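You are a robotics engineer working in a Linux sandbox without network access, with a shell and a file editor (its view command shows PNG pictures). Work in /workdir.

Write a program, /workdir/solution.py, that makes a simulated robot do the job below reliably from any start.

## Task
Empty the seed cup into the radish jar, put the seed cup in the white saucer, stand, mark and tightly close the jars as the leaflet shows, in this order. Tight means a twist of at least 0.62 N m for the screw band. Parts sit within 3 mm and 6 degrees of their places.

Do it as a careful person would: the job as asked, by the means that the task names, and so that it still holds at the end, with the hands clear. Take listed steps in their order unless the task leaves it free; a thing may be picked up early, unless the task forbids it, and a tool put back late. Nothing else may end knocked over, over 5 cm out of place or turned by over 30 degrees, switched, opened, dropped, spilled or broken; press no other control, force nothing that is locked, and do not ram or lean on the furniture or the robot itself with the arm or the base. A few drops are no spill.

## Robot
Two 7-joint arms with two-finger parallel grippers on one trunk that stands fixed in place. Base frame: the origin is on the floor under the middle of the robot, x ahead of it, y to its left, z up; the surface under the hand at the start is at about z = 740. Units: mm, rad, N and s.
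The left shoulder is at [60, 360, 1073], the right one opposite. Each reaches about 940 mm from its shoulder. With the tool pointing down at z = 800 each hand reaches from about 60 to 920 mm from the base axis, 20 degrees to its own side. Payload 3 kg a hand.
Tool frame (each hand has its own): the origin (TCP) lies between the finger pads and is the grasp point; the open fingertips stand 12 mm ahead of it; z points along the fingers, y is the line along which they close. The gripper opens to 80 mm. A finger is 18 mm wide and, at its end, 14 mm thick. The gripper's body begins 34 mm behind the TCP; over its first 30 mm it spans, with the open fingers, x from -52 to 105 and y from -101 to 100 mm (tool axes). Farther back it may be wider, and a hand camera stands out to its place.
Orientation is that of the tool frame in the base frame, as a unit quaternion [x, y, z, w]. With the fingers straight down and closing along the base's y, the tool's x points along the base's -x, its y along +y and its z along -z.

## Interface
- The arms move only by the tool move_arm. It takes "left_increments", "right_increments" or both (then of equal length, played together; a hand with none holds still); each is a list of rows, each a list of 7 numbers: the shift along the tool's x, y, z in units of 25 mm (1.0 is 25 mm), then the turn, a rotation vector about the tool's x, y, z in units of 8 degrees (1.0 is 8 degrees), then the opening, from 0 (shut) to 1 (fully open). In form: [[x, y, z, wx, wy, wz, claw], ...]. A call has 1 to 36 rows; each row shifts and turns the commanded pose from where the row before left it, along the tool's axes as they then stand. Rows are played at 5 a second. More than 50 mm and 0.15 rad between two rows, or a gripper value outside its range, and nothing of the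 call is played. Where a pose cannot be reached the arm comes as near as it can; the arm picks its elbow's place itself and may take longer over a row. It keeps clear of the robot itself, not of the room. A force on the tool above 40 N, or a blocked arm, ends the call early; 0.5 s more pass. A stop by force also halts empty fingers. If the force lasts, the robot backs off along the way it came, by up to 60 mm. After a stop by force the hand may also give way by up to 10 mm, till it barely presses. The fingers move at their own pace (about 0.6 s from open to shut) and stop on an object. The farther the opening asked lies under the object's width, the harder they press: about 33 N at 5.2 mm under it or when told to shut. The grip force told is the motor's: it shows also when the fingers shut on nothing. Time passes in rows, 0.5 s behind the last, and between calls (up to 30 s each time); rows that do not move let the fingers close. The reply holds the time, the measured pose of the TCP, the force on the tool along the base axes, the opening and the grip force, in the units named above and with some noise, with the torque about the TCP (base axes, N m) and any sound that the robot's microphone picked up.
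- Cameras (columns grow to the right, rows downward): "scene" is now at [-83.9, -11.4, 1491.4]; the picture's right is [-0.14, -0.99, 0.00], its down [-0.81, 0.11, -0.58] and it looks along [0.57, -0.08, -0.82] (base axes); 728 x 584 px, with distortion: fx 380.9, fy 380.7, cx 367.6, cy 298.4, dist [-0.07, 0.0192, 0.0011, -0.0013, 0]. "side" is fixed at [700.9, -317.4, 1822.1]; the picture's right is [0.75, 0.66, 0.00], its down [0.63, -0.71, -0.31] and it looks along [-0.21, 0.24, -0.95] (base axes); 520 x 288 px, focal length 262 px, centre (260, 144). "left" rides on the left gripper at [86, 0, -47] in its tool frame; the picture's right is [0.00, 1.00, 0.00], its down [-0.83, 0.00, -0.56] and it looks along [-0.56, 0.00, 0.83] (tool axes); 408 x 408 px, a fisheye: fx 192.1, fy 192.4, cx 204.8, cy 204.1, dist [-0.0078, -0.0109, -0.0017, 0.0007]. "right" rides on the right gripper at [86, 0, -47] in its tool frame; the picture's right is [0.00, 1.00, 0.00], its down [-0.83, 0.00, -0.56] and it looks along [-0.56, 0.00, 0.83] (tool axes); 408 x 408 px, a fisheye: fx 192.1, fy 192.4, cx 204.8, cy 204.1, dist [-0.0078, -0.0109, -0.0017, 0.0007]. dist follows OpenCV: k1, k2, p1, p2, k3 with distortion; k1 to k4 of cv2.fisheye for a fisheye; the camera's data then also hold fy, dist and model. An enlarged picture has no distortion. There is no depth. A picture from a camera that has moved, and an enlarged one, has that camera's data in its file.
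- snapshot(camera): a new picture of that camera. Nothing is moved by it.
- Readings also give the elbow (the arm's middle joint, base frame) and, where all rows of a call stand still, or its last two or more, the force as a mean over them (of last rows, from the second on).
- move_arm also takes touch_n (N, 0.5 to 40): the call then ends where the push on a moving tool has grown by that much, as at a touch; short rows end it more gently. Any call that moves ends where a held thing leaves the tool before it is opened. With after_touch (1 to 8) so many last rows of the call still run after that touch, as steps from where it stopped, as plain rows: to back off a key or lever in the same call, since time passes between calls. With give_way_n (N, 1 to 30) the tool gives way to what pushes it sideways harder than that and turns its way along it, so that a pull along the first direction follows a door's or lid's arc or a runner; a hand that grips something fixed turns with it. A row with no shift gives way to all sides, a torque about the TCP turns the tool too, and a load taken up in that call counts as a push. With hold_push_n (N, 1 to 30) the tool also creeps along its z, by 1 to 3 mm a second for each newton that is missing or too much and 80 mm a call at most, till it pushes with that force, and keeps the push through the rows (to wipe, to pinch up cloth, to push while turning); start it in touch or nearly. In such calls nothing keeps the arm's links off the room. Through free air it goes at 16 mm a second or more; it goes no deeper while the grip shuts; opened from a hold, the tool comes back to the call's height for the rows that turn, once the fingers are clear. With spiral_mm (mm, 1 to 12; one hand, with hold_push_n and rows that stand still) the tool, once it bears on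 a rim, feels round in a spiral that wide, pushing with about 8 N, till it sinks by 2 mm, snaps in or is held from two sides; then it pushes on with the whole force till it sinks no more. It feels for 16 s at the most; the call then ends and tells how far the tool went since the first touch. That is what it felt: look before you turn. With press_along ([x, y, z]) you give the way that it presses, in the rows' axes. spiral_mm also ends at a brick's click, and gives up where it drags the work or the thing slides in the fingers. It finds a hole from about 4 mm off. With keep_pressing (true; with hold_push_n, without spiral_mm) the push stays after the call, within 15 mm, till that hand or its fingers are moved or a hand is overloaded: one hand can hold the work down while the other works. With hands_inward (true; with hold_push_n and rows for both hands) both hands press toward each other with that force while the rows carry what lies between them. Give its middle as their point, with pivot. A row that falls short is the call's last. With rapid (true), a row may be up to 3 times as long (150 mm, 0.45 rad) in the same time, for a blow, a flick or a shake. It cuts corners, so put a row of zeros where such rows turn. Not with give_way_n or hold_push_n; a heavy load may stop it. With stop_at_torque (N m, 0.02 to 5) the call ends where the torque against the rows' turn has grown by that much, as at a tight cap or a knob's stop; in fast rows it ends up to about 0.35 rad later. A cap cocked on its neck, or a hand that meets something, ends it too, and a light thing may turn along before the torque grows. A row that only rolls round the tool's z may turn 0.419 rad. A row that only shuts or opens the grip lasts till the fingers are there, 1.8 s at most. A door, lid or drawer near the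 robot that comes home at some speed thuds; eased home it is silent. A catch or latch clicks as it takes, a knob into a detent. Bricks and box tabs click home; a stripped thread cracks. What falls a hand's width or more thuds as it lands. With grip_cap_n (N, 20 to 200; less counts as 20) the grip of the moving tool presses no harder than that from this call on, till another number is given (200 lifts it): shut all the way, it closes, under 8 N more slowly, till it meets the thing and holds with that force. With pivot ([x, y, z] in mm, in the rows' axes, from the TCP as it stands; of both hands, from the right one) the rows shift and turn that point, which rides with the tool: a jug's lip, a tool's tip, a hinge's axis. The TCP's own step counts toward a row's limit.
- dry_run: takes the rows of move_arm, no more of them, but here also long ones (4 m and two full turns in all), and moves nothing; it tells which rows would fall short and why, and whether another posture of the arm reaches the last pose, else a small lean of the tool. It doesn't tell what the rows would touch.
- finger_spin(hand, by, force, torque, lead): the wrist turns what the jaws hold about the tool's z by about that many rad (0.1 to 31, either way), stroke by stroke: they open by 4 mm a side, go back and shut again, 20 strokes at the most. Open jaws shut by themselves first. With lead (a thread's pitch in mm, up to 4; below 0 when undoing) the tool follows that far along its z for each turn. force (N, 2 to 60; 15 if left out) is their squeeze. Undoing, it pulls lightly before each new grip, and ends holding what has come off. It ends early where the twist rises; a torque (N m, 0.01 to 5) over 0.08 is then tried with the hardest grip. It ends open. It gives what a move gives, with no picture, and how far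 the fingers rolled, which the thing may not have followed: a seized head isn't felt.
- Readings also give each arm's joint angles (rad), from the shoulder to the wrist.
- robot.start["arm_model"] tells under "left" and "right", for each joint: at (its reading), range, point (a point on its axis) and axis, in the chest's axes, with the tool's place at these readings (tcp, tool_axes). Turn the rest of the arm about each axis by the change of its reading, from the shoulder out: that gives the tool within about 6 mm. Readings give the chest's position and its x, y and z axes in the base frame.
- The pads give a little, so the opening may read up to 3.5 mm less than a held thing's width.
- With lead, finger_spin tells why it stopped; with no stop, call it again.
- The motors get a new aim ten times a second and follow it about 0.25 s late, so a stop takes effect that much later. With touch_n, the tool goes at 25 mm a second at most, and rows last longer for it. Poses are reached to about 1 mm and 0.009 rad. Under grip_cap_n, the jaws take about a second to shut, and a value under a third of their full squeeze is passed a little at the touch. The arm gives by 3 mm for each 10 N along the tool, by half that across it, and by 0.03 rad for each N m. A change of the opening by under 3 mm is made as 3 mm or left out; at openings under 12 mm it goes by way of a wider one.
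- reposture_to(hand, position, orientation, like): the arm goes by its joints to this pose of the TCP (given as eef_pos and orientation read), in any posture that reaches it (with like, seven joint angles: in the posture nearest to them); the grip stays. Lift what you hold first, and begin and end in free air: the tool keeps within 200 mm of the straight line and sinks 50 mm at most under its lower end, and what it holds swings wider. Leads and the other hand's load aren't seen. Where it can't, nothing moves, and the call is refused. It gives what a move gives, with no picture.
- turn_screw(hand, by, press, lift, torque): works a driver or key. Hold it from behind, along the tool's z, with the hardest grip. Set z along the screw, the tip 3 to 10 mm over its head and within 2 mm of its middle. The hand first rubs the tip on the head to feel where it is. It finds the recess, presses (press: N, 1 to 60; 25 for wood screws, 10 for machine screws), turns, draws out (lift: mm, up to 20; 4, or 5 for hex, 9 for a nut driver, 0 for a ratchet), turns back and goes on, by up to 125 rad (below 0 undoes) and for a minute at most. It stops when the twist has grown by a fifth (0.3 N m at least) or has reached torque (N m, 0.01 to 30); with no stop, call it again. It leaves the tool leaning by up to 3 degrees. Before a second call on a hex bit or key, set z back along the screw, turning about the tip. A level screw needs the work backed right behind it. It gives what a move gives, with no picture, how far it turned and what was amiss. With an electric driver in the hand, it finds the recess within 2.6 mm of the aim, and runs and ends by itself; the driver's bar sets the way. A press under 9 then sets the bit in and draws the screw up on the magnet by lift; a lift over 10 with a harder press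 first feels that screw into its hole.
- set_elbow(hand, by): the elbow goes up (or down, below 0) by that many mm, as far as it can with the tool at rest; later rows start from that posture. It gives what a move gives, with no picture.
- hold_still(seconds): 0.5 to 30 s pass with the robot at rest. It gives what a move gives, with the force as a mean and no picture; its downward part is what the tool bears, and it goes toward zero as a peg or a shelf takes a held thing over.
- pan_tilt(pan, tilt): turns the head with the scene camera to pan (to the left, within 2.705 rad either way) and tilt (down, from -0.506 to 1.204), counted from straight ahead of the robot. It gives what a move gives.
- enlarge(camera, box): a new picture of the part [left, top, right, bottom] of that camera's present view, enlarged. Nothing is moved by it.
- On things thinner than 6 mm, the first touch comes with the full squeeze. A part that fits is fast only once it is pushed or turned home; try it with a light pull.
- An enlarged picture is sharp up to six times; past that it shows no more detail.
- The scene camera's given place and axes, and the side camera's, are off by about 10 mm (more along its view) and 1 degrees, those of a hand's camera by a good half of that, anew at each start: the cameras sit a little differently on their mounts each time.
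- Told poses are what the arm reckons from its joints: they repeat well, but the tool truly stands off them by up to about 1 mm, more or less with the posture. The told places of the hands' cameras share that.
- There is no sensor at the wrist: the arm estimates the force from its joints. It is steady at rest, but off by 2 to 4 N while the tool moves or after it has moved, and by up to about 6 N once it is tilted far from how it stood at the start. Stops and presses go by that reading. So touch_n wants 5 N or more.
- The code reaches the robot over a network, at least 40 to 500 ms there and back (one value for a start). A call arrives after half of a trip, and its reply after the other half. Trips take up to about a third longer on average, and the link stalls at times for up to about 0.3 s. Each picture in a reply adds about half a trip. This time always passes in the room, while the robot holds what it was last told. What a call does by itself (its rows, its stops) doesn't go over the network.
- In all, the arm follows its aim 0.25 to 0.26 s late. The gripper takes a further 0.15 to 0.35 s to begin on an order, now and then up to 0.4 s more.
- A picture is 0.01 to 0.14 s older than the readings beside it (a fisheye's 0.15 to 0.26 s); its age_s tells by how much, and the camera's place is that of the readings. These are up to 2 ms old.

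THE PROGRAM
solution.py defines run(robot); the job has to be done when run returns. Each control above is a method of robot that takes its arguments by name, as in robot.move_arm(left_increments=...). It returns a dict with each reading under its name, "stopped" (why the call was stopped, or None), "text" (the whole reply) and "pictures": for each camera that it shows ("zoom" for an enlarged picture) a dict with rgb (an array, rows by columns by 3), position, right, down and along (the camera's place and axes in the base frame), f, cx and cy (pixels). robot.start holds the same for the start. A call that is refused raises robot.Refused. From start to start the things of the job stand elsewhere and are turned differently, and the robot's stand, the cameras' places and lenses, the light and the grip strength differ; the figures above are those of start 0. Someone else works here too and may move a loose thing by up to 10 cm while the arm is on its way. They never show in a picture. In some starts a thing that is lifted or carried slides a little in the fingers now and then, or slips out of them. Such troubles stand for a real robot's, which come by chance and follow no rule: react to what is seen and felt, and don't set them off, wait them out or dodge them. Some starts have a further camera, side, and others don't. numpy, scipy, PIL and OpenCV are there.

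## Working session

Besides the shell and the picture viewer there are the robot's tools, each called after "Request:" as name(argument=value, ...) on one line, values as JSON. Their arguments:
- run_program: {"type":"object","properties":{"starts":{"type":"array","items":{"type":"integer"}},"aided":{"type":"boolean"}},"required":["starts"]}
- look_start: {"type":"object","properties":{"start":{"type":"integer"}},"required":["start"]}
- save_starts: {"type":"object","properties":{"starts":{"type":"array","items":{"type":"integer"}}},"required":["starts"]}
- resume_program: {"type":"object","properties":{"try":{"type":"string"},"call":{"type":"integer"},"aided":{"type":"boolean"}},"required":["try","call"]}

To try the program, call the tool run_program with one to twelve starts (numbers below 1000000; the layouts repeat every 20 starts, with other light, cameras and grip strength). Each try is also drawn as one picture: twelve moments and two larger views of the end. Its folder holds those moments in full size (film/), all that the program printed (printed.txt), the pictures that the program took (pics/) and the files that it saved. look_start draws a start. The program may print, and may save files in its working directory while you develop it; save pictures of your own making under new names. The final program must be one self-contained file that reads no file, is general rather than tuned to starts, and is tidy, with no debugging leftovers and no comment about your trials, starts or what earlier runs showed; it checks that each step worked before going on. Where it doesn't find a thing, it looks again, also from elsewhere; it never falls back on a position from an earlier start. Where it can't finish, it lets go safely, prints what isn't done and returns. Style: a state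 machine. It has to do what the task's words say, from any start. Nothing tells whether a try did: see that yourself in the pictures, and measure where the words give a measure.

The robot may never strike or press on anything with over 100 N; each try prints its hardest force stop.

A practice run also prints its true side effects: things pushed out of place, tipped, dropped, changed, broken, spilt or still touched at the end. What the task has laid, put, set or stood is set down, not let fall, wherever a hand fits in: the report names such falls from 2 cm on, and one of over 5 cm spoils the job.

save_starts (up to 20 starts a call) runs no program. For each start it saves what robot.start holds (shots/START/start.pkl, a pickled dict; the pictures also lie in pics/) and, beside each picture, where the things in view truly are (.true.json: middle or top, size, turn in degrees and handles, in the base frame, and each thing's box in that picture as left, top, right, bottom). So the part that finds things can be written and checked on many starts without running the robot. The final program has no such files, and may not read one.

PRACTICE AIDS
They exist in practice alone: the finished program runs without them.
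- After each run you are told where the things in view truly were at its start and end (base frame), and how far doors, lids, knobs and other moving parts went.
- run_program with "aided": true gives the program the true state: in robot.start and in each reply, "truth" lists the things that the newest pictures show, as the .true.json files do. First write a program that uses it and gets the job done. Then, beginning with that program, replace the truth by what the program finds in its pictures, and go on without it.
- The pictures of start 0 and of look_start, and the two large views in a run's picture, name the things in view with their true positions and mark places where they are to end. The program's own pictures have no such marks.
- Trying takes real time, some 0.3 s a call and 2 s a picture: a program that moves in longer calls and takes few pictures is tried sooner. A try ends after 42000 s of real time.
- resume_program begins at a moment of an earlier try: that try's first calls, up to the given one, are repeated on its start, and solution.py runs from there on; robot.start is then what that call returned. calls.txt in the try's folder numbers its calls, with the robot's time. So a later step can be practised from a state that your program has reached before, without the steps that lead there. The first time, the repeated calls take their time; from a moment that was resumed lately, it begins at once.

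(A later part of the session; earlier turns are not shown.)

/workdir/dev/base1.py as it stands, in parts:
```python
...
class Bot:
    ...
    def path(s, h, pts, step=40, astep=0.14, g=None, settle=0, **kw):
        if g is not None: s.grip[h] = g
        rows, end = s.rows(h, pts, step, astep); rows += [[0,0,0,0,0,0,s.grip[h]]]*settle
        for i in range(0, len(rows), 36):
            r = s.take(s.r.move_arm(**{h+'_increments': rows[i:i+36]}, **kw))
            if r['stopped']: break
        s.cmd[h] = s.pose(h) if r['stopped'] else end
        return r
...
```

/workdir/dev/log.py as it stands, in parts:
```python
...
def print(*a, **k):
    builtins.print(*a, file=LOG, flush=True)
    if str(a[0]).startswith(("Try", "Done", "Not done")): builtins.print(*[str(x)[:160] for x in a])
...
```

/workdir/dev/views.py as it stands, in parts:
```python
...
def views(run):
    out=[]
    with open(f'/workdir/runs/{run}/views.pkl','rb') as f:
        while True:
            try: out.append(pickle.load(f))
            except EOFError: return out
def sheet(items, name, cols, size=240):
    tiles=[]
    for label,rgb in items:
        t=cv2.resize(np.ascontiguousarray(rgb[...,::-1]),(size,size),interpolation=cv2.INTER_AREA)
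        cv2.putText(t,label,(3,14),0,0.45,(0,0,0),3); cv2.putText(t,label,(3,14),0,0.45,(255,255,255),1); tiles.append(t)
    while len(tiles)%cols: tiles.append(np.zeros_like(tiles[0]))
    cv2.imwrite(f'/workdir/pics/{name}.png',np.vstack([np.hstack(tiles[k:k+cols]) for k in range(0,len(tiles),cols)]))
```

```bash
cd /workdir
grep -n -v "^\[.*sight\|landed" runs/036_start70/log.txt | cut -c1-200 | tail -30; echo; grep -n "" runs/036_start71/log.txt | cut -c1-200 | sed -n '/mark the lentil jar/,$p' | head -80
```

```text
1:[0 0s] find the things
2:[7 8s] set up the left camera
3:[19 40s]   mount [-2.51, -3.74, -3.73, 0.26, -0.12, -0.09]
4:[19 40s] empty the seed cup into the radish jar
14:[73 148s]   seed left 0.0
15:[73 148s] put the seed cup in the saucer
21:[89 175s] set up the right camera
22:[102 197s]   mount [-1.09, 0.93, -12.25, 0.0, 0.09, 0.02]
23:[102 197s] bring the stand within reach
25:[131 260s] stand the radish jar
31:[158 302s] stand the mung jar
37:[185 345s] stand the lentil jar
44:[215 391s] put a screen on the radish jar
47:   [230] heard: thud
48:   [230] stopped: stopped in row 17 (right hand): the held thing left the tool; the commanded pose is now the measured one
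49:Trying to put a screen on the radish jar: the right hand was stopped in row 17 (right hand): the held thing left the tool; the commanded pose is now the measured one
50:[238 430s] put a screen on the radish jar
56:[264 476s] put a screen on the mung jar
62:[291 518s] put a screen on the lentil jar
63:Trying to put a screen on the lentil jar: the right hand has no free way to the screen
64:[297 526s] put a screen on the lentil jar
65:Trying to put a screen on the lentil jar: the right hand has no free way to the screen
66:[301 533s] put a screen on the lentil jar
67:Trying to put a screen on the lentil jar: the right hand has no free way to the screen
68:[305 540s] put a screen on the lentil jar
69:Trying to put a screen on the lentil jar: the right hand has no free way to the screen
70:[309 547s] put a screen on the lentil jar
71:Trying to put a screen on the lentil jar: the right hand has no free way to the screen
72:Not done: put a screen on the lentil jar; put a band on the radish jar; put a band on the mung jar; put a band on the lentil jar; mark the radish jar; mark the mung jar; mark the lentil jar; tighte
73:[311 554s] end

131:[645 1046s] mark the lentil jar
132:[648 1049s]   sight slot h 194 aside 1 score 0.67 [598.8 -71.1] moved [-0.7  0.3] dz 6.6 err None tilt None
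133:[651 1052s]   sight marker h 192 aside 1 score 0.52 [ 688.5 -305.1] moved [ 4.8 -1.5] dz 2.7 err None tilt None
134:[666 1085s]    landed [-0.8 -0.6  0.5] 
135:[671 1091s]   sight marker h 195 aside 1 score 0.49 [598.5 -73.1] moved [-0.3 -1.9] dz -20.6 err None tilt None
136:Trying to mark the lentil jar: the lentil marker does not sit right
137:[677 1099s] mark the lentil jar
138:[680 1105s]   sight marker h 194 aside 2 score 0.41 [598.1 -70.3] moved [-0.4  2.8] dz -17.5 err None tilt None
139:[683 1109s]   sight marker h 194 aside 1 score 0.44 [597.9 -70.4] moved [-0.1 -0.1] dz -18.0 err None tilt None
140:[698 1134s]    landed [-0.2  0.  21.1] 
141:[701 1138s]    landed [ 0.8 -0.1 21.3] 
142:[704 1142s]    landed [-0.7 -0.4 21.1] 
143:[709 1148s]    landed [-0.8  0.  21.2] 
144:[714 1153s]    landed [ 0.7  2.3 21.1] 
145:[719 1159s]    landed [-0.1  0.4 21.1] 
146:[724 1164s]    landed [ 0.4 -1.  21. ] 
147:[729 1170s]    landed [ 1.1  0.4 21. ] 
148:[733 1175s]    landed [-1.7  0.2 20.8] 
149:[738 1180s]    landed [ 2.1 -0.9 25.4] 
150:[743 1185s]    landed [-0.8  0.8 21. ] 
151:[748 1192s]    landed [-1.7 -0.7 21. ] 
152:[753 1197s]    landed [ 2.3  0.3 26.4] 
153:[757 1201s]    landed [-0.7 -1.2 21. ] 
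154:[762 1207s]    landed [-2.2  0.1 20.9] 
155:[767 1213s]    landed [-1.4  2.  20.9] 
156:[772 1218s]    landed [ 1.1 -0.7 23.2] 
157:[777 1222s]    landed [ 1.4  1.3 26.1] 
158:[782 1228s]    landed [ 0.3 -0.9 20.8] 
159:[787 1234s]    landed [ 0.8 -1.6 21.1] 
160:Trying to mark the lentil jar: the lentil marker stops 21 mm over its seat
161:[795 1248s]    landed [-0.3 -0.6 18.3] 
162:[800 1254s]    landed [ 1.6  1.3 20.5] 
163:[805 1260s]    landed [-0.5  1.8 20.4] 
164:[808 1267s]    landed [ 0.8 -1.5 -0.8] 
165:[814 1275s]   overlook left
166:[821 1284s]   overlook right
167:[828 1290s] mark the lentil jar
168:[832 1297s]   sight marker h 194 aside 2 score 0.49 [598.  -70.6] moved [ 0.1 -0.2] dz -17.3 err None tilt None
169:[847 1322s]    landed [ 0.4 -0.5 21.1] 
170:[852 1327s]    landed [-0.9 -0.2 21.3] 
171:   [853] stopped: stopped in row 2 (right hand): the held thing left the tool; the commanded pose is now the measured one
172:Trying to mark the lentil jar: the right hand was stopped in row 2 (right hand): the held thing left the tool; the commanded pose is now the measured one
173:[860 1339s]   overlook left
174:[867 1348s]   overlook right
175:[874 1354s] mark the lentil jar
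176:[878 1360s]   sight marker h 195 aside 0 score 0.43 [597.  -67.6] moved [-1.1  3.1] dz -19.6 err None tilt None
177:Trying to mark the lentil jar: the right fingers are 0 mm apart, not on the lentil marker
178:[893 1386s]   overlook left
179:[900 1395s]   overlook right
180:[907 1402s] mark the lentil jar
181:[911 1409s]   sight marker h 194 aside 1 score 0.46 [597.  -68.6] moved [ 0. -1.] dz -17.9 err None tilt None
182:   [920] stopped: stopped in row 2 (right hand): the held thing left the tool; the commanded pose is now the measured one
183:Trying to mark the lentil jar: the right hand was stopped in row 2 (right hand): the held thing left the tool; the commanded pose is now the measured one
184:Not done: mark the lentil jar; tighten the radish jar; stand the radish jar back; tighten the mung jar; stand the mung jar back; tighten the lentil jar; stand the lentil jar back; check the radish
185:[925 1434s] end
```

View /workdir/runs/036_start70/film.png

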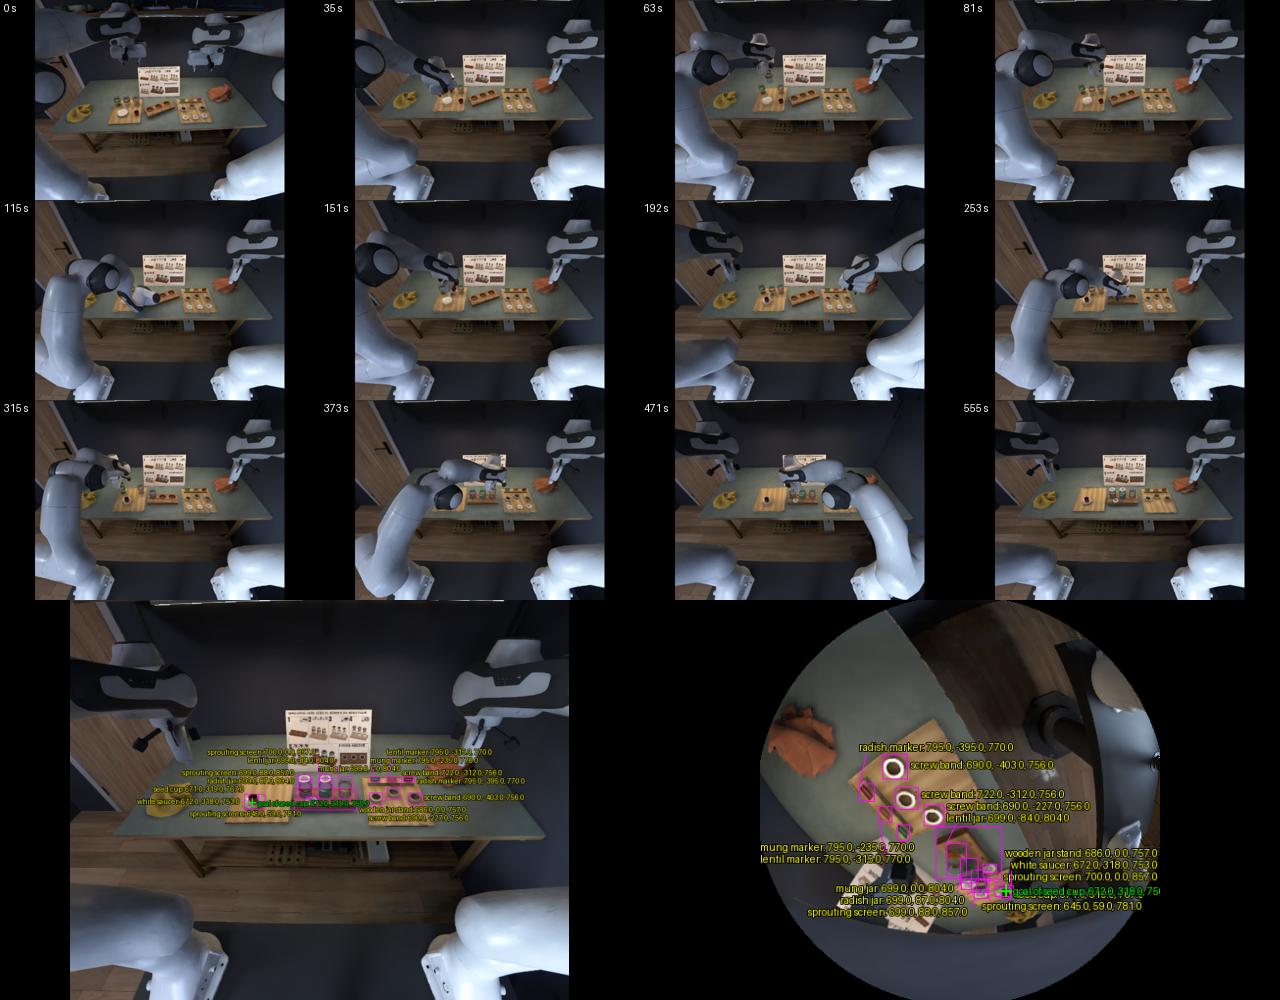

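```bash
cd /workdir; cut -c1-170 runs/036_start72/log.txt | sed -n '/mark the radish jar/,$p' | grep -v twist | head -70; echo ......; cut -c1-170 runs/036_start74/log.txt | tail -22; echo ......; cut -c1-170 runs/036_start81/log.txt | sed -n '/put a band on the radish/,$p'
```

```text
[565 974s] mark the radish jar
[568 978s]   sight slot h 190 aside 2 score 0.69 [569.1 146.7] moved [-0.3 -0.6] dz 4.1 err None tilt None
[571 983s]   sight marker h 189 aside 2 score 0.62 [ 698.3 -328.6] moved [ 4.4 -1.3] dz 0.2 err None tilt None
[586 1019s]    landed [-1.   0.1 -0.1] 
[591 1025s]   sight marker h 195 aside 1 score 0.55 [568.9 147.3] moved [-0.2  0.6] dz 1.7 err None tilt None
[591 1025s] mark the mung jar
[594 1028s]   sight slot h 194 aside 1 score 0.70 [569.2  60.7] moved [-0.2 -0.5] dz -2.3 err None tilt None
[599 1039s]   sight marker h 195 aside 1 score 0.58 [ 689.7 -168.7] moved [ 4.7 -0.1] dz 1.4 err None tilt None
[614 1072s]    landed [-0.  -0.1  0.1] 
[619 1078s]   sight marker h 195 aside 1 score 0.60 [569.4  61.3] moved [0.2 0.6] dz 1.8 err None tilt None
[619 1078s] mark the lentil jar
[622 1081s]   sight slot h 195 aside 0 score 0.69 [568.6 -25.2] moved [-0.7 -0.4] dz 3.7 err None tilt None
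[625 1085s]   sight marker h 195 aside 0 score 0.54 [ 693.9 -248.8] moved [ 1.9 -0.6] dz 3.4 err None tilt None
[639 1116s]    landed [-0.5 -0.   0.1] 
[644 1122s]   sight marker h 195 aside 1 score 0.41 [568.8 -24.8] moved [0.2 0.3] dz 3.0 err None tilt None
[644 1122s] tighten the radish jar
[649 1133s]   sight closed jar h 192 aside 1 score 0.86 [624.9 145.4] moved [0.3 0.1] dz -0.0 err None tilt None
[655 1140s]   sight closed jar h 64 aside 80 score 0.71 [625.7 146.4] moved [0.8 1. ] dz 1.9 err None tilt None
The radish jar's band took 1.05 N m.
[679 1177s] stand the radish jar back
[682 1181s]   sight well h 273 aside 1 score 0.85 [624.6 146.6] moved [-0.8 -0.6] dz 3.0 err None tilt None
[688 1197s]    landed [0.1 0.4 0.2] 
[693 1202s]   sight closed jar h 195 aside 1 score 0.86 [625.5 146.7] moved [0.9 0.1] dz -0.3 err None tilt None
[693 1202s] tighten the mung jar
[696 1206s]   sight closed jar h 195 aside 1 score 0.84 [626.   61.9] moved [-0.  0.] dz 0.0 err None tilt None
[702 1212s]   sight closed jar h 64 aside 80 score 0.69 [626.8  62.8] moved [0.8 0.9] dz 2.0 err None tilt None
The mung jar's band took 1.02 N m.
[726 1248s] stand the mung jar back
[729 1251s]   sight well h 273 aside 0 score 0.86 [624.6  60.6] moved [-0.8 -0.6] dz 2.2 err None tilt None
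[735 1267s]    landed [-0.   0.4  0.1] 
[740 1273s]   sight closed jar h 195 aside 2 score 0.85 [625.4  59.7] moved [ 0.7 -1. ] dz 0.1 err None tilt None
[740 1273s] tighten the lentil jar
[743 1276s]   sight closed jar h 195 aside 2 score 0.84 [623.6 -25.8] moved [0.  0.3] dz -0.2 err None tilt None
[749 1282s]   sight closed jar h 64 aside 80 score 0.70 [624.3 -25.1] moved [0.6 0.7] dz 2.2 err None tilt None
The lentil jar's band took 0.88 N m.
[799 1341s] stand the lentil jar back
[802 1344s]   sight well h 272 aside 0 score 0.87 [624.4 -25. ] moved [-0.9 -0.1] dz 2.5 err None tilt None
[808 1360s]    landed [-0.  -0.5  0.5] 
[813 1365s]   sight closed jar h 195 aside 0 score 0.80 [625.2 -24.5] moved [0.8 0.4] dz -0.2 err None tilt None
[813 1365s] check the radish marker
[816 1370s]   sight marker h 195 aside 1 score 0.53 [569.1 147.4] moved [0.2 0.2] dz 1.9 err None tilt None
[816 1370s] check the mung marker
[819 1373s]   sight marker h 195 aside 1 score 0.59 [569.4  61.1] moved [-0.  -0.2] dz 2.0 err None tilt None
[819 1373s] check the lentil marker
[822 1376s]   sight marker h 194 aside 0 score 0.43 [568.8 -21.6] moved [0.  3.2] dz -25.2 err None tilt None
[825 1379s]   sight marker h 195 aside 0 score 0.43 [568.8 -24.7] moved [-0.  -3.1] dz -19.3 err None tilt None
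Trying to check the lentil marker: the right hand was stopped in row 22 (right hand): the force on the tool changed by as much as was asked; the commanded pose now lies o
[844 1418s]    landed [-1.1  0.1 -1. ] 
[851 1429s]   overlook left
[858 1439s]   overlook right
[865 1446s] check the lentil marker
[869 1453s]   sight marker h 193 aside 1 score 0.44 [569.  -24.3] moved [0.2 0.3] dz -20.5 err None tilt None
[883 1478s]    landed [ 0.8  0.2 21.4] 
[888 1484s]    landed [-1.2 -0.8 21.5] 
[893 1490s]    landed [-1.   0.3 21.6] 
[898 1497s]    landed [ 0.6 -0.8 21.4] 
[903 1503s]    landed [-0.6  0.9 21.6] 
[908 1508s]    landed [ 1.8  0.9 25.6] 
[913 1514s]    landed [ 1.8  0.2 21.7] 
[918 1520s]    landed [-0.   0.9 21.4] 
[923 1526s]    landed [-2.3  0.2 22.2] 
[928 1531s]    landed [ 1.7 -0.7 26.2] 
[933 1537s]    landed [-0.7 -0.9 22.3] 
   [934] stopped: stopped in row 1 (right hand): the held thing left the tool; the commanded pose is now the measured one
Trying to check the lentil marker: the right hand was stopped in row 1 (right hand): the held thing left the tool; the commanded pose is now the measured one
[941 1549s]   overlook left
[948 1559s]   overlook right
[955 1566s] check the lentil marker
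[959 1574s]   sight marker h 194 aside 1 score 0.44 [570.7 -35.9] moved [  1.7 -11.5] dz -17.4 err None tilt None
[962 1577s]   sight marker h 194 aside 2 score 0.47 [570.6 -35.9] moved [-0. -0.] dz -19.6 err None tilt None
......
[540 996s]   sight marker h 195 aside 1 score 0.65 [692.6   6.7] moved [ 0.2 -0.3] dz 0.6 err None tilt None
[540 996s] tighten the radish jar
[545 1011s]   sight closed jar h 196 aside 1 score 0.80 [530.8  86.9] moved [-0.2  0.2] dz 0.5 err None tilt None
[551 1018s]   sight closed jar h 74 aside 79 score 0.78 [530.9  88.3] moved [0.1 1.4] dz 2.4 err None tilt None
[597 1075s]   twist 0.73 grip 37.2 33.5 3/4 3/4 8/8 8/9 8/8 9/8 9/10 4/5 4/7 4/7 8/11 9/10 8/9 6/7 5/7 5/5 4/4 3/3 1/2 3/4 7/7 8/9 8/10 8/8 6/6 6/6 5/6 5/4 4/2 2/1
[633 1114s]   twist 0.86 grip 34.9 36.6 9/10 10/12 9/9 8/8 6/7 5/6 4/5 3/3 1/3 5/6 7/6 10/10 10/10 11/9 10/9 8/8 6/5 6/5 6/5 7/7 8/7 8/8 9/9 3/3 3/4 3/4 4/5 4/5 5/5 -0/0
   [635] heard: thud, thud
   [635] stopped: stopped in row 1 (right hand): the held thing left the tool; the commanded pose is now the measured one
The radish jar's band took 0.85 N m.
[637 1122s] stand the radish jar back
[640 1125s]   sight well h 285 aside 0 score 0.84 [530.1  86.2] moved [-0.3  0.9] dz 3.0 err None tilt None
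Trying to stand the radish jar back: the right fingers are 0 mm apart, not on the radish closed jar
[653 1147s] stand the radish jar back
Trying to stand the radish jar back: the right hand has no free way to the radish closed jar
[657 1153s] stand the radish jar back
Trying to stand the radish jar back: the right hand has no free way to the radish closed jar
[661 1159s] stand the radish jar back
Trying to stand the radish jar back: the right hand has no free way to the radish closed jar
[665 1165s] stand the radish jar back
Trying to stand the radish jar back: the right hand has no free way to the radish closed jar
Not done: stand the radish jar back; tighten the mung jar; stand the mung jar back; tighten the lentil jar; stand the lentil jar back; check the radish marker; check the 
[667 1171s] end
......
[351 624s] put a band on the radish jar
[354 628s]   sight band h 194 aside 2 score 0.91 [ 589.7 -227.4] moved [ 2.4 -1.5] dz -0.1 err None tilt None
[360 637s]   sight band h 73 aside 90 score 0.86 [ 589.3 -226. ] moved [-0.4  1.4] dz 2.1 err None tilt None
[367 649s]   sight screen h 194 aside 2 score 0.93 [529.6   4.9] moved [0.1 0.3] dz 0.2 err None tilt None
[373 658s]    landed [0.4 0.5 4.3] 
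[378 666s]    landed [-0.4 -0.3  3.9] 
[383 674s]    landed [ 0.9 -0.6 -0.3] 
[388 685s]   stroke 852.0 848.0 True
[398 702s]   stroke 848.0 846.0 True
[408 719s]   stroke 846.0 846.0 False
[411 722s]   sight band h 188 aside 0 score 0.81 [531.    6.7] moved [0.5 2.4] dz -0.6 err None tilt None
[411 722s] put a band on the mung jar
[414 728s]   sight band h 191 aside 3 score 0.82 [ 605.3 -315.3] moved [ 1.7 -1. ] dz 0.6 err None tilt None
[420 738s]   sight band h 74 aside 91 score 0.79 [ 606.8 -315. ] moved [1.5 0.4] dz 2.2 err None tilt None
[427 752s]   sight screen h 195 aside 2 score 0.94 [613.3 -15.5] moved [-0.2  0.3] dz -0.1 err None tilt None
[433 760s]    landed [ 0.8  0.3 11.9] 
[438 766s]    landed [-1.5 -0.5 12.6] 
[443 771s]    landed [-0.5  0.7 12.6] 
[448 777s]    landed [-0.3 -0.2 12.7] 
[453 782s]    landed [ 0.6 -1.  12.6] 
[457 787s]    landed [ 0.6  1.2 12.1] 
[462 792s]    landed [-0.8 -1.1 12.6] 
[467 798s]    landed [ 1.9 -0.1 12.5] 
[472 805s]    landed [2.  1.8 5.9] 
[477 811s]    landed [ 0.6  1.6 12.2] 
[482 816s]    landed [ 2.8  1.  12.8] 
[487 822s]    landed [ 1.6  1.1 12.3] 
[491 827s]    landed [1.5 1.6 5.6] 
[496 834s]    landed [1.1 2.  5.8] 
[501 841s]    landed [1.9 2.6 5.6] 
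[506 848s]    landed [0.7 2.7 5.6] 
[509 852s]    landed [ 1.3  3.1 12.6] 
[514 858s]    landed [ 0.3  1.9 11.1] 
[519 864s]    landed [ 2.2  2.1 12.7] 
[524 869s]    landed [ 0.7  1.1 12.6] 
Trying to put a band on the mung jar: the band stops 13 mm over its seat
   [532] stopped: stopped in row 24 (right hand): the force on the tool passed its limit at 40 N (the readings are from after the stop); the commanded pose is now the mea
[532 891s]    landed [0.1 0.  0.8] 
[539 899s] put a band on the mung jar
[542 905s]   sight band h 195 aside 2 score 0.82 [ 605.4 -315. ] moved [0.1 0.4] dz 0.2 err None tilt None
[548 915s]   sight band h 74 aside 89 score 0.80 [ 606.7 -314.7] moved [1.3 0.3] dz 2.1 err None tilt None
   [553] heard: thud
   [553] stopped: stopped in row 8 (right hand): the held thing left the tool; the commanded pose is now the measured one
Trying to put a band on the mung jar: the right hand was stopped in row 8 (right hand): the held thing left the tool; the commanded pose is now the measured one
[559 929s]   overlook left
[566 939s]   overlook right
[573 945s] put a band on the mung jar
[576 949s]   sight band h 194 aside 0 score 0.80 [ 606.2 -302.7] moved [ 0.2 -0.4] dz -0.1 err None tilt None
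[582 960s]   sight band h 74 aside 90 score 0.78 [ 607.2 -302.6] moved [1.  0.2] dz 2.0 err None tilt None
[589 974s]   sight screen h 195 aside 1 score 0.21 [705.5 -89.7] moved [25.5  8.3] dz -9.9 err None tilt None
Trying to put a band on the mung jar: no screen is seen where it was
[597 996s]    landed [-0.3 -0.6  0.2] 
[602 1001s]   overlook left
[609 1012s]   overlook right
[616 1018s] put a band on the mung jar
[619 1022s]   sight band h 195 aside 0 score 0.81 [ 605.8 -303.8] moved [-0.4 -1.1] dz 0.1 err None tilt None
[624 1032s]   sight band h 74 aside 90 score 0.77 [ 607.1 -303.6] moved [1.3 0.2] dz 2.1 err None tilt None
[631 1046s]   sight screen h 195 aside 1 score 0.21 [705.5 -89.7] moved [25.5  8.3] dz -9.8 err None tilt None
Trying to put a band on the mung jar: no screen is seen where it was
[639 1069s]    landed [-0.6  0.4  1. ] 
[644 1074s]   overlook left
[651 1084s]   overlook right
[658 1090s] put a band on the mung jar
[661 1094s]   sight band h 195 aside 2 score 0.81 [ 605.7 -303.4] moved [-0.1  0.4] dz 0.0 err None tilt None
[666 1103s]   sight band h 74 aside 91 score 0.77 [ 606.7 -303.4] moved [ 1. -0.] dz 2.1 err None tilt None
[673 1117s]   sight screen h 195 aside 1 score 0.21 [705.8 -89.7] moved [25.8  8.3] dz -10.6 err None tilt None
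Trying to put a band on the mung jar: no screen is seen where it was
[681 1139s]    landed [0.7 0.1 0. ] 
Not done: put a band on the mung jar; put a band on the lentil jar; mark the radish jar; mark the mung jar; mark the lentil jar; tighten the radish jar; stand the radish 
[685 1145s] end
```

```bash
cd /workdir; cat dev/views.py dev/pic.py; for s in 71 75 77 78 80; do echo == $s; cut -c1-140 runs/036_start$s/log.txt | sed -n '/put a band on the radish/,/mark the radish/p' | awk '/landed/{printf "%s", gensub(/.*landed (\[[^]]*\]).*/,"\\1","g"); next} {print}' | grep -v stroke; done
```

```text
import pickle, glob, numpy as np, cv2
def views(run):
    out=[]
    with open(f'/workdir/runs/{run}/views.pkl','rb') as f:
        while True:
            try: out.append(pickle.load(f))
            except EOFError: return out
def sheet(items, name, cols, size=240):
    tiles=[]
    for label,rgb in items:
        t=cv2.resize(np.ascontiguousarray(rgb[...,::-1]),(size,size),interpolation=cv2.INTER_AREA)
        cv2.putText(t,label,(3,14),0,0.45,(0,0,0),3); cv2.putText(t,label,(3,14),0,0.45,(255,255,255),1); tiles.append(t)
    while len(tiles)%cols: tiles.append(np.zeros_like(tiles[0]))
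    cv2.imwrite(f'/workdir/pics/{name}.png',np.vstack([np.hstack(tiles[k:k+cols]) for k in range(0,len(tiles),cols)]))
import json, numpy as np, cv2
np.set_printoptions(precision=2, suppress=True, linewidth=200)
def load(f):
    f=f[:-4] if f.endswith('.png') else f
    d=json.load(open(f+'.json')); d={k:(np.array(v) if isinstance(v,list) else v) for k,v in d.items()}
    d['rgb']=cv2.imread(f+'.png')[...,::-1].copy(); return d
def ray(p,u,v):
    return p['along']+p['right']*(u-p['cx'])/p['f']+p['down']*(v-p['cy'])/p['f']
def onz(p,u,v,z):
    r=ray(p,u,v); return p['position']+r*(z-p['position'][2])/r[2]
def proj(p,X):
    d=np.asarray(X,float)-p['position']; z=d@p['along']
    return np.stack([p['cx']+p['f']*(d@p['right'])/z,p['cy']+p['f']*(d@p['down'])/z],-1)
def zooms(run):
    """call number -> zoom picture file"""
    import glob, os
    calls=[int(l.split()[0]) for l in open(run+'/calls.txt') if l.strip().endswith('enlarge')]
    files=sorted(glob.glob(run+'/pics/*_zoom.png'),key=lambda f:int(os.path.basename(f).split('_')[0]))
    return dict(zip(calls,files))
== 71
[287 482s] put a band on the radish jar
[290 486s]   sight band h 196 aside 1 score 0.88 [ 624.8 -220.6] moved [ 2.7 -0.8] dz 0.5 err None tilt None
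[296 495s]   sight band h 78 aside 86 score 0.77 [ 625.9 -222. ] moved [ 1.1 -1.3] dz 2.6 err None tilt None
[304 512s]   sight screen h 196 aside 1 score 0.92 [654.3 101.7] moved [0.1 0.1] dz 0.3 err None tilt None
[ 0.4  0.1 11.6][-0.9 -0.1 11.8][-0.4 -1.3 11.7][ 0.3  0.8 11.7][ 1.8 -0.2 11.2][-0.  -0.8 11.6][ 1.9  1.2 11.6][-1.8 -1.  11.9][-1.1  1.  11.8][ 1.1 -0.9 11.4][ 0.3  1.6 11.7][-0.9 -1.7 11.8][-1.7  0.  11.8][ 1.4 -1.5 11.5][ 0.3  0.1 12. ][ 0.9  2.5 12. ][ 1.   0.6 11.8][ 1.1 -1.6  4.7][ 0.4 -2.3 11.6][-0.  -0.9 10.9]Trying to put a band on the radish jar: the band stops 11 mm over its seat
[0.2 0.3 0.1][416 660s] put a band on the radish jar
[419 666s]   sight band h 195 aside 1 score 0.81 [ 583.7 -304.6] moved [ 0.2 -0.9] dz 0.5 err None tilt None
[425 676s]   sight band h 78 aside 87 score 0.77 [ 585.2 -304.3] moved [1.5 0.3] dz 2.3 err None tilt None
[432 690s]   sight screen h 195 aside 2 score 0.94 [652.9 101.1] moved [-1.5 -0.6] dz 1.1 err None tilt None
[471 753s]   sight band h 188 aside 1 score 0.88 [654.  101.6] moved [0.3 1.4] dz -0.1 err None tilt None
[471 753s] put a band on the mung jar
[474 757s]   sight band h 187 aside 2 score 0.90 [ 626.8 -218.4] moved [ 2.2 -0.3] dz 0.5 err None tilt None
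[480 766s]   sight band h 78 aside 86 score 0.81 [ 626.  -218.4] moved [-0.8  0.1] dz 3.2 err None tilt None
[487 777s]   sight screen h 195 aside 1 score 0.92 [654.9  15.4] moved [-0.   0.3] dz 0.2 err None tilt None
[533 851s]   sight band h 189 aside 2 score 0.88 [655.8  15. ] moved [0.9 1.1] dz 0.3 err None tilt None
[533 851s] put a band on the lentil jar
[536 856s]   sight band h 187 aside 4 score 0.88 [ 583.6 -392.5] moved [ 0.8 -1.1] dz 0.7 err None tilt None
[542 865s]   sight band h 77 aside 86 score 0.84 [ 583.8 -391.4] moved [0.3 1.1] dz 2.8 err None tilt None
[549 877s]   sight screen h 194 aside 1 score 0.93 [655.2 -68.7] moved [0.  0.1] dz 0.6 err None tilt None
[588 942s]   sight band h 188 aside 1 score 0.88 [653.7 -69.7] moved [-0.8  0.6] dz 0.2 err None tilt None
[588 942s] mark the radish jar
== 75
[302 505s] put a band on the radish jar
[305 509s]   sight band h 195 aside 0 score 0.89 [ 588.7 -239. ] moved [3.  1.2] dz -0.0 err None tilt None
[311 518s]   sight band h 75 aside 94 score 0.77 [ 588.4 -238.7] moved [-0.4  0.3] dz 2.4 err None tilt None
[318 530s]   sight screen h 194 aside 2 score 0.93 [465.2   4.2] moved [0.  0.2] dz 1.0 err None tilt None
[387 627s]   sight band h 189 aside 2 score 0.79 [465.6   4.8] moved [-0.8  0.9] dz -0.2 err None tilt None
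[387 627s] put a band on the mung jar
[390 632s]   sight band h 188 aside 1 score 0.88 [ 580.5 -415. ] moved [0.2 0. ] dz 0.4 err None tilt None
[396 641s]   sight band h 73 aside 94 score 0.87 [ 579.8 -413.1] moved [-0.7  1.9] dz 3.4 err None tilt None
[403 653s]   sight screen h 194 aside 2 score 0.92 [550.8   2.1] moved [ 0.2 -0.4] dz 0.5 err None tilt None
[436 710s]   sight band h 189 aside 0 score 0.82 [550.8   2.9] moved [-0.8  0.6] dz -0.1 err None tilt None
[436 710s] put a band on the lentil jar
[439 717s]   sight band h 189 aside 3 score 0.82 [ 600.9 -343.9] moved [1.9 0.9] dz 0.2 err None tilt None
[445 727s]   sight band h 72 aside 95 score 0.78 [ 602.  -342.8] moved [1.  1.1] dz 1.9 err None tilt None
[452 741s]   sight screen h 192 aside 2 score 0.93 [637.8  -2.5] moved [0.1 0.1] dz 0.1 err None tilt None
[ 0.8  0.6 10.8][-0.7 -0.1 10.9][ 0.1 -1.3 11. ][ 0.9 -1.1 10.9][ 0.   1.2 10.6][-1.8 -1.1 10.9][ 2.   0.1 11. ][ 0.1 -0.8 11.1][-1.3  0.8 11.2][ 0.9  1.4 10.3][ 0.6  0.2 11. ][-1.6 -1.7 10.9][-0.8  0.5 11.1][-2.5 -0.2 11.1][ 2.   1.2 11.1][-1.2 -0.5 11. ][-1.6 -1.8 11.2][-0.4 -2.1 11.1][ 1.2 -0.5 11. ][-0.6  1.8 10.9]Trying to put a band on the lentil jar: the band stops 11 mm over its seat
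[ 0.3 -0.2 -0.8][564 886s] put a band on the lentil jar
[567 892s]   sight band h 195 aside 2 score 0.82 [ 601.1 -343.6] moved [0.2 0.2] dz 0.1 err None tilt None
[573 901s]   sight band h 73 aside 94 score 0.77 [ 602.5 -342.5] moved [1.4 1.2] dz 2.0 err None tilt None
[580 916s]   sight screen h 193 aside 1 score 0.93 [637.2  -0.7] moved [-0.6  1.8] dz 0.3 err None tilt None
[ 0.4  0.5 11.9][-0.6 -0.6 12.1][ 0.2 -1.2 12. ][-1.   0.6 12. ][ 1.6  0.3 11.9][-2.3 -0.7 11.8][1.4 1.4 4.9][-0.3  2.1 11.9][ 0.8  0.4 11.8][2.6 1.  4.9][2.1 2.5 5. ][1.4 0.9 5.1][0.7 2.1 5. ][2.1 1.8 5.1][1.3 1.5 4.9][1.3 1.7 4.8][ 0.2  0.9 11.9][ 2.6  0.3 10.8][ 1.2  2.7 11.7][ 2.8  1.4 11.3]Trying to put a band on the lentil jar: the band stops 11 mm over its seat
[-0.2  0.   0.1][690 1067s] put a band on the lentil jar
[693 1074s]   sight band h 194 aside 1 score 0.81 [ 601.4 -343. ] moved [0.3 0.7] dz 0.1 err None tilt None
[699 1083s]   sight band h 74 aside 93 score 0.78 [ 602.7 -342.1] moved [1.2 0.9] dz 2.1 err None tilt None
[706 1097s]   sight screen h 193 aside 1 score 0.93 [638.3  -0.7] moved [1.2 0. ] dz 0.0 err None tilt None
[765 1188s]   sight band h 189 aside 2 score 0.87 [639.1   0.3] moved [0.  0.9] dz -0.2 err None tilt None
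[765 1188s] mark the radish jar
== 77
[301 490s] put a band on the radish jar
[304 493s]   sight band h 194 aside 1 score 0.87 [ 639.7 -219.8] moved [1.1 2.4] dz 0.4 err None tilt None
[310 502s]   sight band h 66 aside 78 score 0.82 [ 639.4 -218.9] moved [-0.3  0.9] dz 2.4 err None tilt None
[317 513s]   sight screen h 196 aside 1 score 0.92 [685.7 101.7] moved [-0.1 -0.2] dz 0.4 err None tilt None
[351 570s]   sight band h 188 aside 1 score 0.86 [685.9 101.5] moved [ 0.3 -0.3] dz -0.4 err None tilt None
[351 570s] put a band on the mung jar
[354 577s]   sight band h 189 aside 3 score 0.83 [ 648.5 -307.3] moved [ 1.2 -0.2] dz 0.5 err None tilt None
[360 586s]   sight band h 65 aside 79 score 0.80 [ 649.7 -306.5] moved [1.2 0.8] dz 2.2 err None tilt None
[367 599s]   sight screen h 193 aside 1 score 0.92 [685.8  13.9] moved [0.2 0.1] dz 0.4 err None tilt None
[0.2 0.7 4.6][-0.4 -1.6 11.8][-0.2  0.5 12. ][ 0.1 -0.6 11.9][ 1.4  0.3 11.9][-0.9 -0.1 11.9][ 0.9  1.8 11.9][-1.1  1.9 11.8][ 1.4 -1.5 11.8][ 0.8 -0.9 12. ][-1.9  1.  11.9][-1.7 -1.2 11.7][ 1.3  0.2 11.7][-0.   0.4 11.8][ 1.6  0.8 11.8][-0.3 -0.5 11.9][ 0.2  1.9 11.9][-1.7  0.2 11.9][ 2.1 -0.5 11.9][-0.4 -1.9 11.8]Trying to put a band on the mung jar: the band stops 12 mm over its seat
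[ 0.5 -0.3  0.1][477 738s] put a band on the mung jar
[480 744s]   sight band h 195 aside 1 score 0.83 [ 649. -308.] moved [ 0.5 -0.7] dz 0.3 err None tilt None
[486 754s]   sight band h 67 aside 79 score 0.80 [ 650.4 -307.4] moved [1.4 0.6] dz 3.1 err None tilt None
[493 767s]   sight screen h 196 aside 1 score 0.93 [684.5  16.1] moved [-1.3  2.2] dz 0.6 err None tilt None
[594 899s]   sight band h 189 aside 1 score 0.86 [686.1  15.2] moved [ 0.9 -1. ] dz -0.2 err None tilt None
[594 899s] put a band on the lentil jar
[597 904s]   sight band h 188 aside 3 score 0.87 [ 656.8 -395.2] moved [0.2 0.3] dz 0.3 err None tilt None
[603 913s]   sight band h 66 aside 79 score 0.85 [ 656.3 -393.9] moved [-0.5  1.2] dz 2.1 err None tilt None
[610 924s]   sight screen h 195 aside 2 score 0.93 [685.3 -70.7] moved [ 0.  -0.1] dz 0.6 err None tilt None
[662 1002s]   sight band h 190 aside 1 score 0.86 [686.3 -70.5] moved [ 1.1 -0.5] dz -0.3 err None tilt None
[662 1002s] mark the radish jar
== 78
[333 591s] put a band on the radish jar
[336 596s]   sight band h 195 aside 1 score 0.85 [ 736.9 -245.4] moved [1.4 1.5] dz 0.4 err None tilt None
[342 606s]   sight band h 77 aside 86 score 0.81 [ 739.1 -245. ] moved [2.2 0.3] dz 1.6 err None tilt None
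[349 620s]   sight screen h 194 aside 0 score 0.93 [679.5 117.5] moved [-0.1 -0.4] dz 0.7 err None tilt None
[392 692s]   sight band h 188 aside 1 score 0.82 [679.7 115.9] moved [ 1.3 -0.6] dz -0.6 err None tilt None
[392 692s] put a band on the mung jar
[395 698s]   sight band h 186 aside 1 score 0.91 [ 764.7 -167.5] moved [2.3 0.7] dz 0.6 err None tilt None
[401 708s]   sight band h 76 aside 86 score 0.70 [ 765.6 -165.9] moved [0.9 1.6] dz 2.2 err None tilt None
[408 720s]   sight screen h 194 aside 0 score 0.93 [702.2  32.8] moved [-0.  -0.6] dz 0.4 err None tilt None
[0.2 0.  3.9][-0.4 -0.7 10.5][1.  0.7 4.3][-0.9  1.4 10.5][ 1.3 -0.2 10.9][0.4 0.6 4. ][-1.7  0.5 11. ][ 0.2  1.6 11. ][-0.5  0.7  3.9][ 0.  -0.7  3.9][-1.2 -0.3 10.9][ 0.9 -0.4  3.8][0.6 0.6 4. ][-0.3  0.1  3.7][-0.3 -0.9 10.8][ 0.9 -0.1 10.9][-0.5  0.6  3.7][0.6 1.2 3.8][ 1.9  1.  10.9][0.2 1.3 3.8]Trying to put a band on the mung jar: the band stops 4 mm over its seat
[ 0.3 -0.  -0.7][518 880s] put a band on the mung jar
[521 888s]   sight band h 196 aside 1 score 0.89 [ 765.3 -167.3] moved [0.6 0.2] dz 0.5 err None tilt None
[527 898s]   sight band h 76 aside 86 score 0.80 [ 767.2 -165.6] moved [1.8 1.6] dz 2.4 err None tilt None
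[534 910s]   sight screen h 195 aside 1 score 0.93 [702.1  33.7] moved [-0.1  0.9] dz 0.7 err None tilt None
[650 1076s]   sight band h 188 aside 2 score 0.83 [702.1  33.4] moved [1.5 1.5] dz -0.5 err None tilt None
[650 1076s] put a band on the lentil jar
[653 1080s]   sight band h 187 aside 3 score 0.91 [ 766.7 -346.6] moved [0.3 0.1] dz 0.4 err None tilt None
[659 1092s]   sight band h 75 aside 85 score 0.86 [ 766.9 -344.5] moved [0.2 2.1] dz 1.8 err None tilt None
[666 1103s]   sight screen h 194 aside 1 score 0.93 [721.6 -48.8] moved [-0.2 -0.1] dz 0.6 err None tilt None
[743 1221s]   sight band h 189 aside 1 score 0.84 [722.5 -50.1] moved [ 1.5 -0.5] dz -0.7 err None tilt None
[743 1221s] mark the radish jar
== 80
[286 602s] put a band on the radish jar
[289 607s]   sight band h 195 aside 1 score 0.88 [ 640.3 -227.5] moved [ 1.2 -0. ] dz -0.1 err None tilt None
[295 618s]   sight band h 68 aside 82 score 0.83 [ 640.7 -225.8] moved [0.4 1.7] dz 2.3 err None tilt None
[302 632s]   sight screen h 195 aside 1 score 0.91 [700.9  84.4] moved [-0.1 -0.2] dz 1.3 err None tilt None
[ 0.2  0.2 13.1][-1.   0.  13.1][-1.1 -1.1 13.1][ 0.5 -0.8 13.2][ 1.5  1.  12.9][ 0.5  1.7 12.6][-0.9 -0.1 13.2][ 1.8 -0.1 13.1][-0.8  1.  12.9][ 0.4 -0.5 13.2][-0.1 -2.5 13.2][-1.9 -0.4 13.1][ 0.9  0.3 13.1][-0.8 -1.4 13.4][ 1.  -1.5 13.1][-2.1 -1.6 13.1][ 1.6  1.9 13.2][ 0.5  1.6 13. ][-1.7  1.  13.1][-0.1  1.2 13.2]Trying to put a band on the radish jar: the band stops 13 mm over its seat
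[0.3 0.1 4.3][412 801s] put a band on the radish jar
[415 810s]   sight band h 194 aside 1 score 0.86 [ 640.4 -227.3] moved [0.1 0.2] dz 0.4 err None tilt None
[421 821s]   sight band h 68 aside 81 score 0.82 [ 642.  -226.5] moved [1.6 0.8] dz 2.3 err None tilt None
[428 837s]   sight screen h 193 aside 2 score 0.92 [700.7  86.1] moved [-0.3  1.7] dz 1.3 err None tilt None
[ 0.7  0.5 10.8][-0.5 -0.1 11.3][ 0.  -0.5 11.6][-1.   0.8 11.4][-1.7 -1.3 11.6][ 1.  -1.  11.6][0.3 1.3 4.1][ 0.8  1.4 11.5][ 1.6  0.8 11.7][-0.6  1.8  4.7][0.5 2.  4.4][ 0.1  0.5 11.3][0.5 2.3 4.3][-0.6  2.5  4.5][-0.9  1.4 11. ][0.5 2.9 4.6][1.6 1.6 4.4][1.1 1.6 4.3][ 1.2  2.5 10. ][ 0.7  1.4 12.6]Trying to put a band on the radish jar: the band stops 13 mm over its seat
[-0.1  0.4 -0.5][540 1030s] put a band on the radish jar
[543 1040s]   sight band h 195 aside 1 score 0.86 [ 640.9 -227.1] moved [0.5 0.2] dz 0.4 err None tilt None
[549 1052s]   sight band h 68 aside 82 score 0.82 [ 642.3 -226.4] moved [1.4 0.7] dz 2.0 err None tilt None
[556 1068s]   sight screen h 194 aside 0 score 0.90 [700.9  86. ] moved [ 0.3 -0.1] dz 1.7 err None tilt None
[590 1137s]   sight band h 189 aside 1 score 0.85 [701.6  85.6] moved [ 0.3 -0.4] dz 0.2 err None tilt None
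[590 1137s] put a band on the mung jar
[593 1144s]   sight band h 192 aside 3 score 0.86 [ 617.6 -395.5] moved [0.3 0.2] dz 0.8 err None tilt None
[599 1155s]   sight band h 67 aside 81 score 0.87 [ 617.9 -393.6] moved [0.3 1.9] dz 2.1 err None tilt None
[606 1169s]   sight screen h 194 aside 1 score 0.90 [702.5  -1.1] moved [ 0.2 -0. ] dz 1.0 err None tilt None
[664 1276s]   sight band h 190 aside 2 score 0.85 [700.9   0.4] moved [-0.3 -0.2] dz 0.1 err None tilt None
[664 1276s] put a band on the lentil jar
[667 1281s]   sight band h 189 aside 3 score 0.88 [ 694.5 -339.6] moved [ 4.2 -1.4] dz 0.6 err None tilt None
[670 1284s]   sight band h 189 aside 3 score 0.87 [ 694.3 -339.6] moved [-0.2 -0. ] dz 0.6 err None tilt None
[676 1296s]   sight band h 66 aside 81 score 0.81 [ 693.  -338.6] moved [-1.3  1. ] dz 2.4 err None tilt None
[683 1310s]   sight screen h 195 aside 1 score 0.91 [699.3 -86.4] moved [0.2 0.1] dz 0.8 err None tilt None
[717 1379s]   sight band h 189 aside 0 score 0.85 [699.8 -86.7] moved [ 1.3 -1.4] dz 0.1 err None tilt None
[717 1379s] mark the radish jar
```

```bash
cd /workdir; cat > /tmp/a.py <<'E'
import sys; sys.path.insert(0,'/workdir/dev')
from views import *
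np.set_printoptions(precision=1,suppress=True)
V=views('036_start81')
for v in V:
    if v['n']>250 and v.get('kind') in('screen',): print(v['n'],v['kind'],v['xy'],v['z'],v['within'],v['at'])
it=[(f"{r[-2:]} {v['n']}",v['pic']['rgb']) for r in('036_start71','036_start72','036_start73') for v in views(r) if v.get('kind')=='marker' and v['z']>797][:24]
sheet(it,'mk',6,210)
E
python3 /tmp/a.py; cut -c1-150 runs/036_start81/log.txt | sed -n '/put a screen on the radish/,/put a band on the radish/p'; sed -n '545,592p' runs/036_start81/calls.txt | cut -c1-100 | head -60; sed -n '628,640p' runs/036_start74/calls.txt
```

```text
273 screen [ 520.  -402.7] 759.0 22.427006791803425 [ 515.5 -312.9  904.3]
279 screen [ 517.5 -404.1] 759.0 8.0 [ 517.  -404.9  780.8]
297 screen [529.8   4. ] 864.0 18.0 [ 480.7   79.  1006.4]
300 screen [ 495.  -315.1] 759.0 21.12009499467882 [ 467.6 -229.4  904.7]
306 screen [ 494.6 -315.3] 759.0 8.0 [ 494.8 -315.7  781.2]
324 screen [612.2 -16.2] 864.0 18.0 [ 531.5   24.9 1006.2]
327 screen [ 493.1 -208.7] 759.0 20.4211241646478 [ 488.6 -119.6  905.5]
333 screen [ 491.7 -208.2] 759.0 8.0 [ 492.2 -208.4  780.6]
351 screen [696.2 -40.2] 864.0 18.0 [ 629.    20.7 1006.3]
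367 screen [529.5   4.7] 864.0 18.0 [ 453.6  -42.8 1006.1]
427 screen [613.5 -15.8] 864.0 18.0 [ 538.6  -63.9 1006.6]
589 screen [680. -98.] 787.0 30.0 [ 594.4 -125.9  929.6]
631 screen [680. -98.] 787.0 30.0 [ 594.2 -126.3  929.3]
673 screen [680. -98.] 787.0 30.0 [ 594.1 -126.1  929.3]
[269 501s] put a screen on the radish jar
[273 508s]   sight screen h 198 aside 0 score 0.92 [ 517.5 -404.1] moved [-2.5 -1.4] dz -0.0 err None tilt None
[279 518s]   sight screen h 74 aside 91 score 0.85 [ 517.8 -402.4] moved [0.4 1.8] dz 1.1 err None tilt None
[286 530s]   sight jar h 196 aside 2 score 0.91 [529.8   4. ] moved [ 0.4 -0.6] dz 3.6 err None tilt None
[292 540s]    landed [ 0.3  0.2 -0.1] 
[297 544s]   sight screen h 194 aside 1 score 0.94 [529.5   4.7] moved [-0.3  0.7] dz 0.6 err None tilt None
[297 544s] put a screen on the mung jar
[300 548s]   sight screen h 198 aside 0 score 0.93 [ 494.6 -315.3] moved [-0.4 -0.2] dz -0.3 err None tilt None
[306 559s]   sight screen h 74 aside 91 score 0.87 [ 493.5 -313.9] moved [-1.1  1.4] dz 1.2 err None tilt None
[313 570s]   sight jar h 197 aside 2 score 0.92 [612.2 -16.2] moved [-0.   0.1] dz 4.0 err None tilt None
[319 580s]    landed [0.3 0.7 0.4] 
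[324 585s]   sight screen h 195 aside 1 score 0.94 [613.5 -15.8] moved [1.3 0.4] dz 0.3 err None tilt None
[324 585s] put a screen on the lentil jar
[327 589s]   sight screen h 199 aside 1 score 0.92 [ 491.7 -208.2] moved [-1.3  0.5] dz -0.8 err None tilt None
[333 598s]   sight screen h 74 aside 91 score 0.88 [ 491.9 -206.5] moved [0.2 1.7] dz 1.4 err None tilt None
[340 609s]   sight jar h 195 aside 1 score 0.92 [696.2 -40.2] moved [ 0.5 -0. ] dz 3.8 err None tilt None
[346 619s]    landed [-0.1  0.1  0.6] 
[351 624s]   sight screen h 195 aside 1 score 0.93 [695.8 -40.1] moved [-0.4  0.1] dz -0.6 err None tilt None
[351 624s] put a band on the radish jar
545 913.0 s move_arm
546 913.8 s move_arm
547 914.6 s move_arm
548 914.7 s enlarge
549 916.5 s move_arm
550 918.2 s move_arm
551 919.3 s move_arm
552 920.5 s move_arm
553 922.7 s move_arm
554 924.0 s move_arm
555 925.2 s move_arm
556 926.4 s move_arm
557 928.6 s move_arm
558 928.8 s enlarge
559 929.0 s enlarge
560 934.1 s move_arm
561 935.2 s move_arm
562 935.3 s enlarge
563 935.5 s enlarge
564 935.7 s enlarge
565 935.9 s enlarge
566 938.6 s move_arm
567 940.8 s move_arm
568 941.9 s move_arm
569 942.0 s enlarge
570 942.2 s enlarge
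571 942.4 s enlarge
572 942.6 s enlarge
573 945.2 s move_arm
574 948.3 s move_arm
575 949.3 s move_arm
576 949.5 s enlarge
577 951.6 s move_arm
578 957.1 s move_arm
579 957.9 s move_arm
580 958.8 s move_arm
581 959.6 s move_arm
582 959.7 s enlarge
583 961.4 s move_arm
584 963.2 s move_arm
585 964.2 s move_arm
586 965.5 s move_arm
587 972.6 s move_arm
588 973.7 s move_arm
589 973.8 s enlarge
590 975.1 s move_arm
591 976.4 s move_arm
592 982.5 s move_arm
628 1108.5 s move_arm
629 1109.4 s move_arm
630 1110.4 s move_arm
631 1111.3 s move_arm
632 1112.3 s move_arm
633 1113.9 s move_arm
634 1114.9 s move_arm
635 1117.2 s move_arm
636 1118.8 s move_arm
637 1121.8 s move_arm
638 1124.2 s move_arm
639 1125.3 s move_arm
640 1125.5 s enlarge
```

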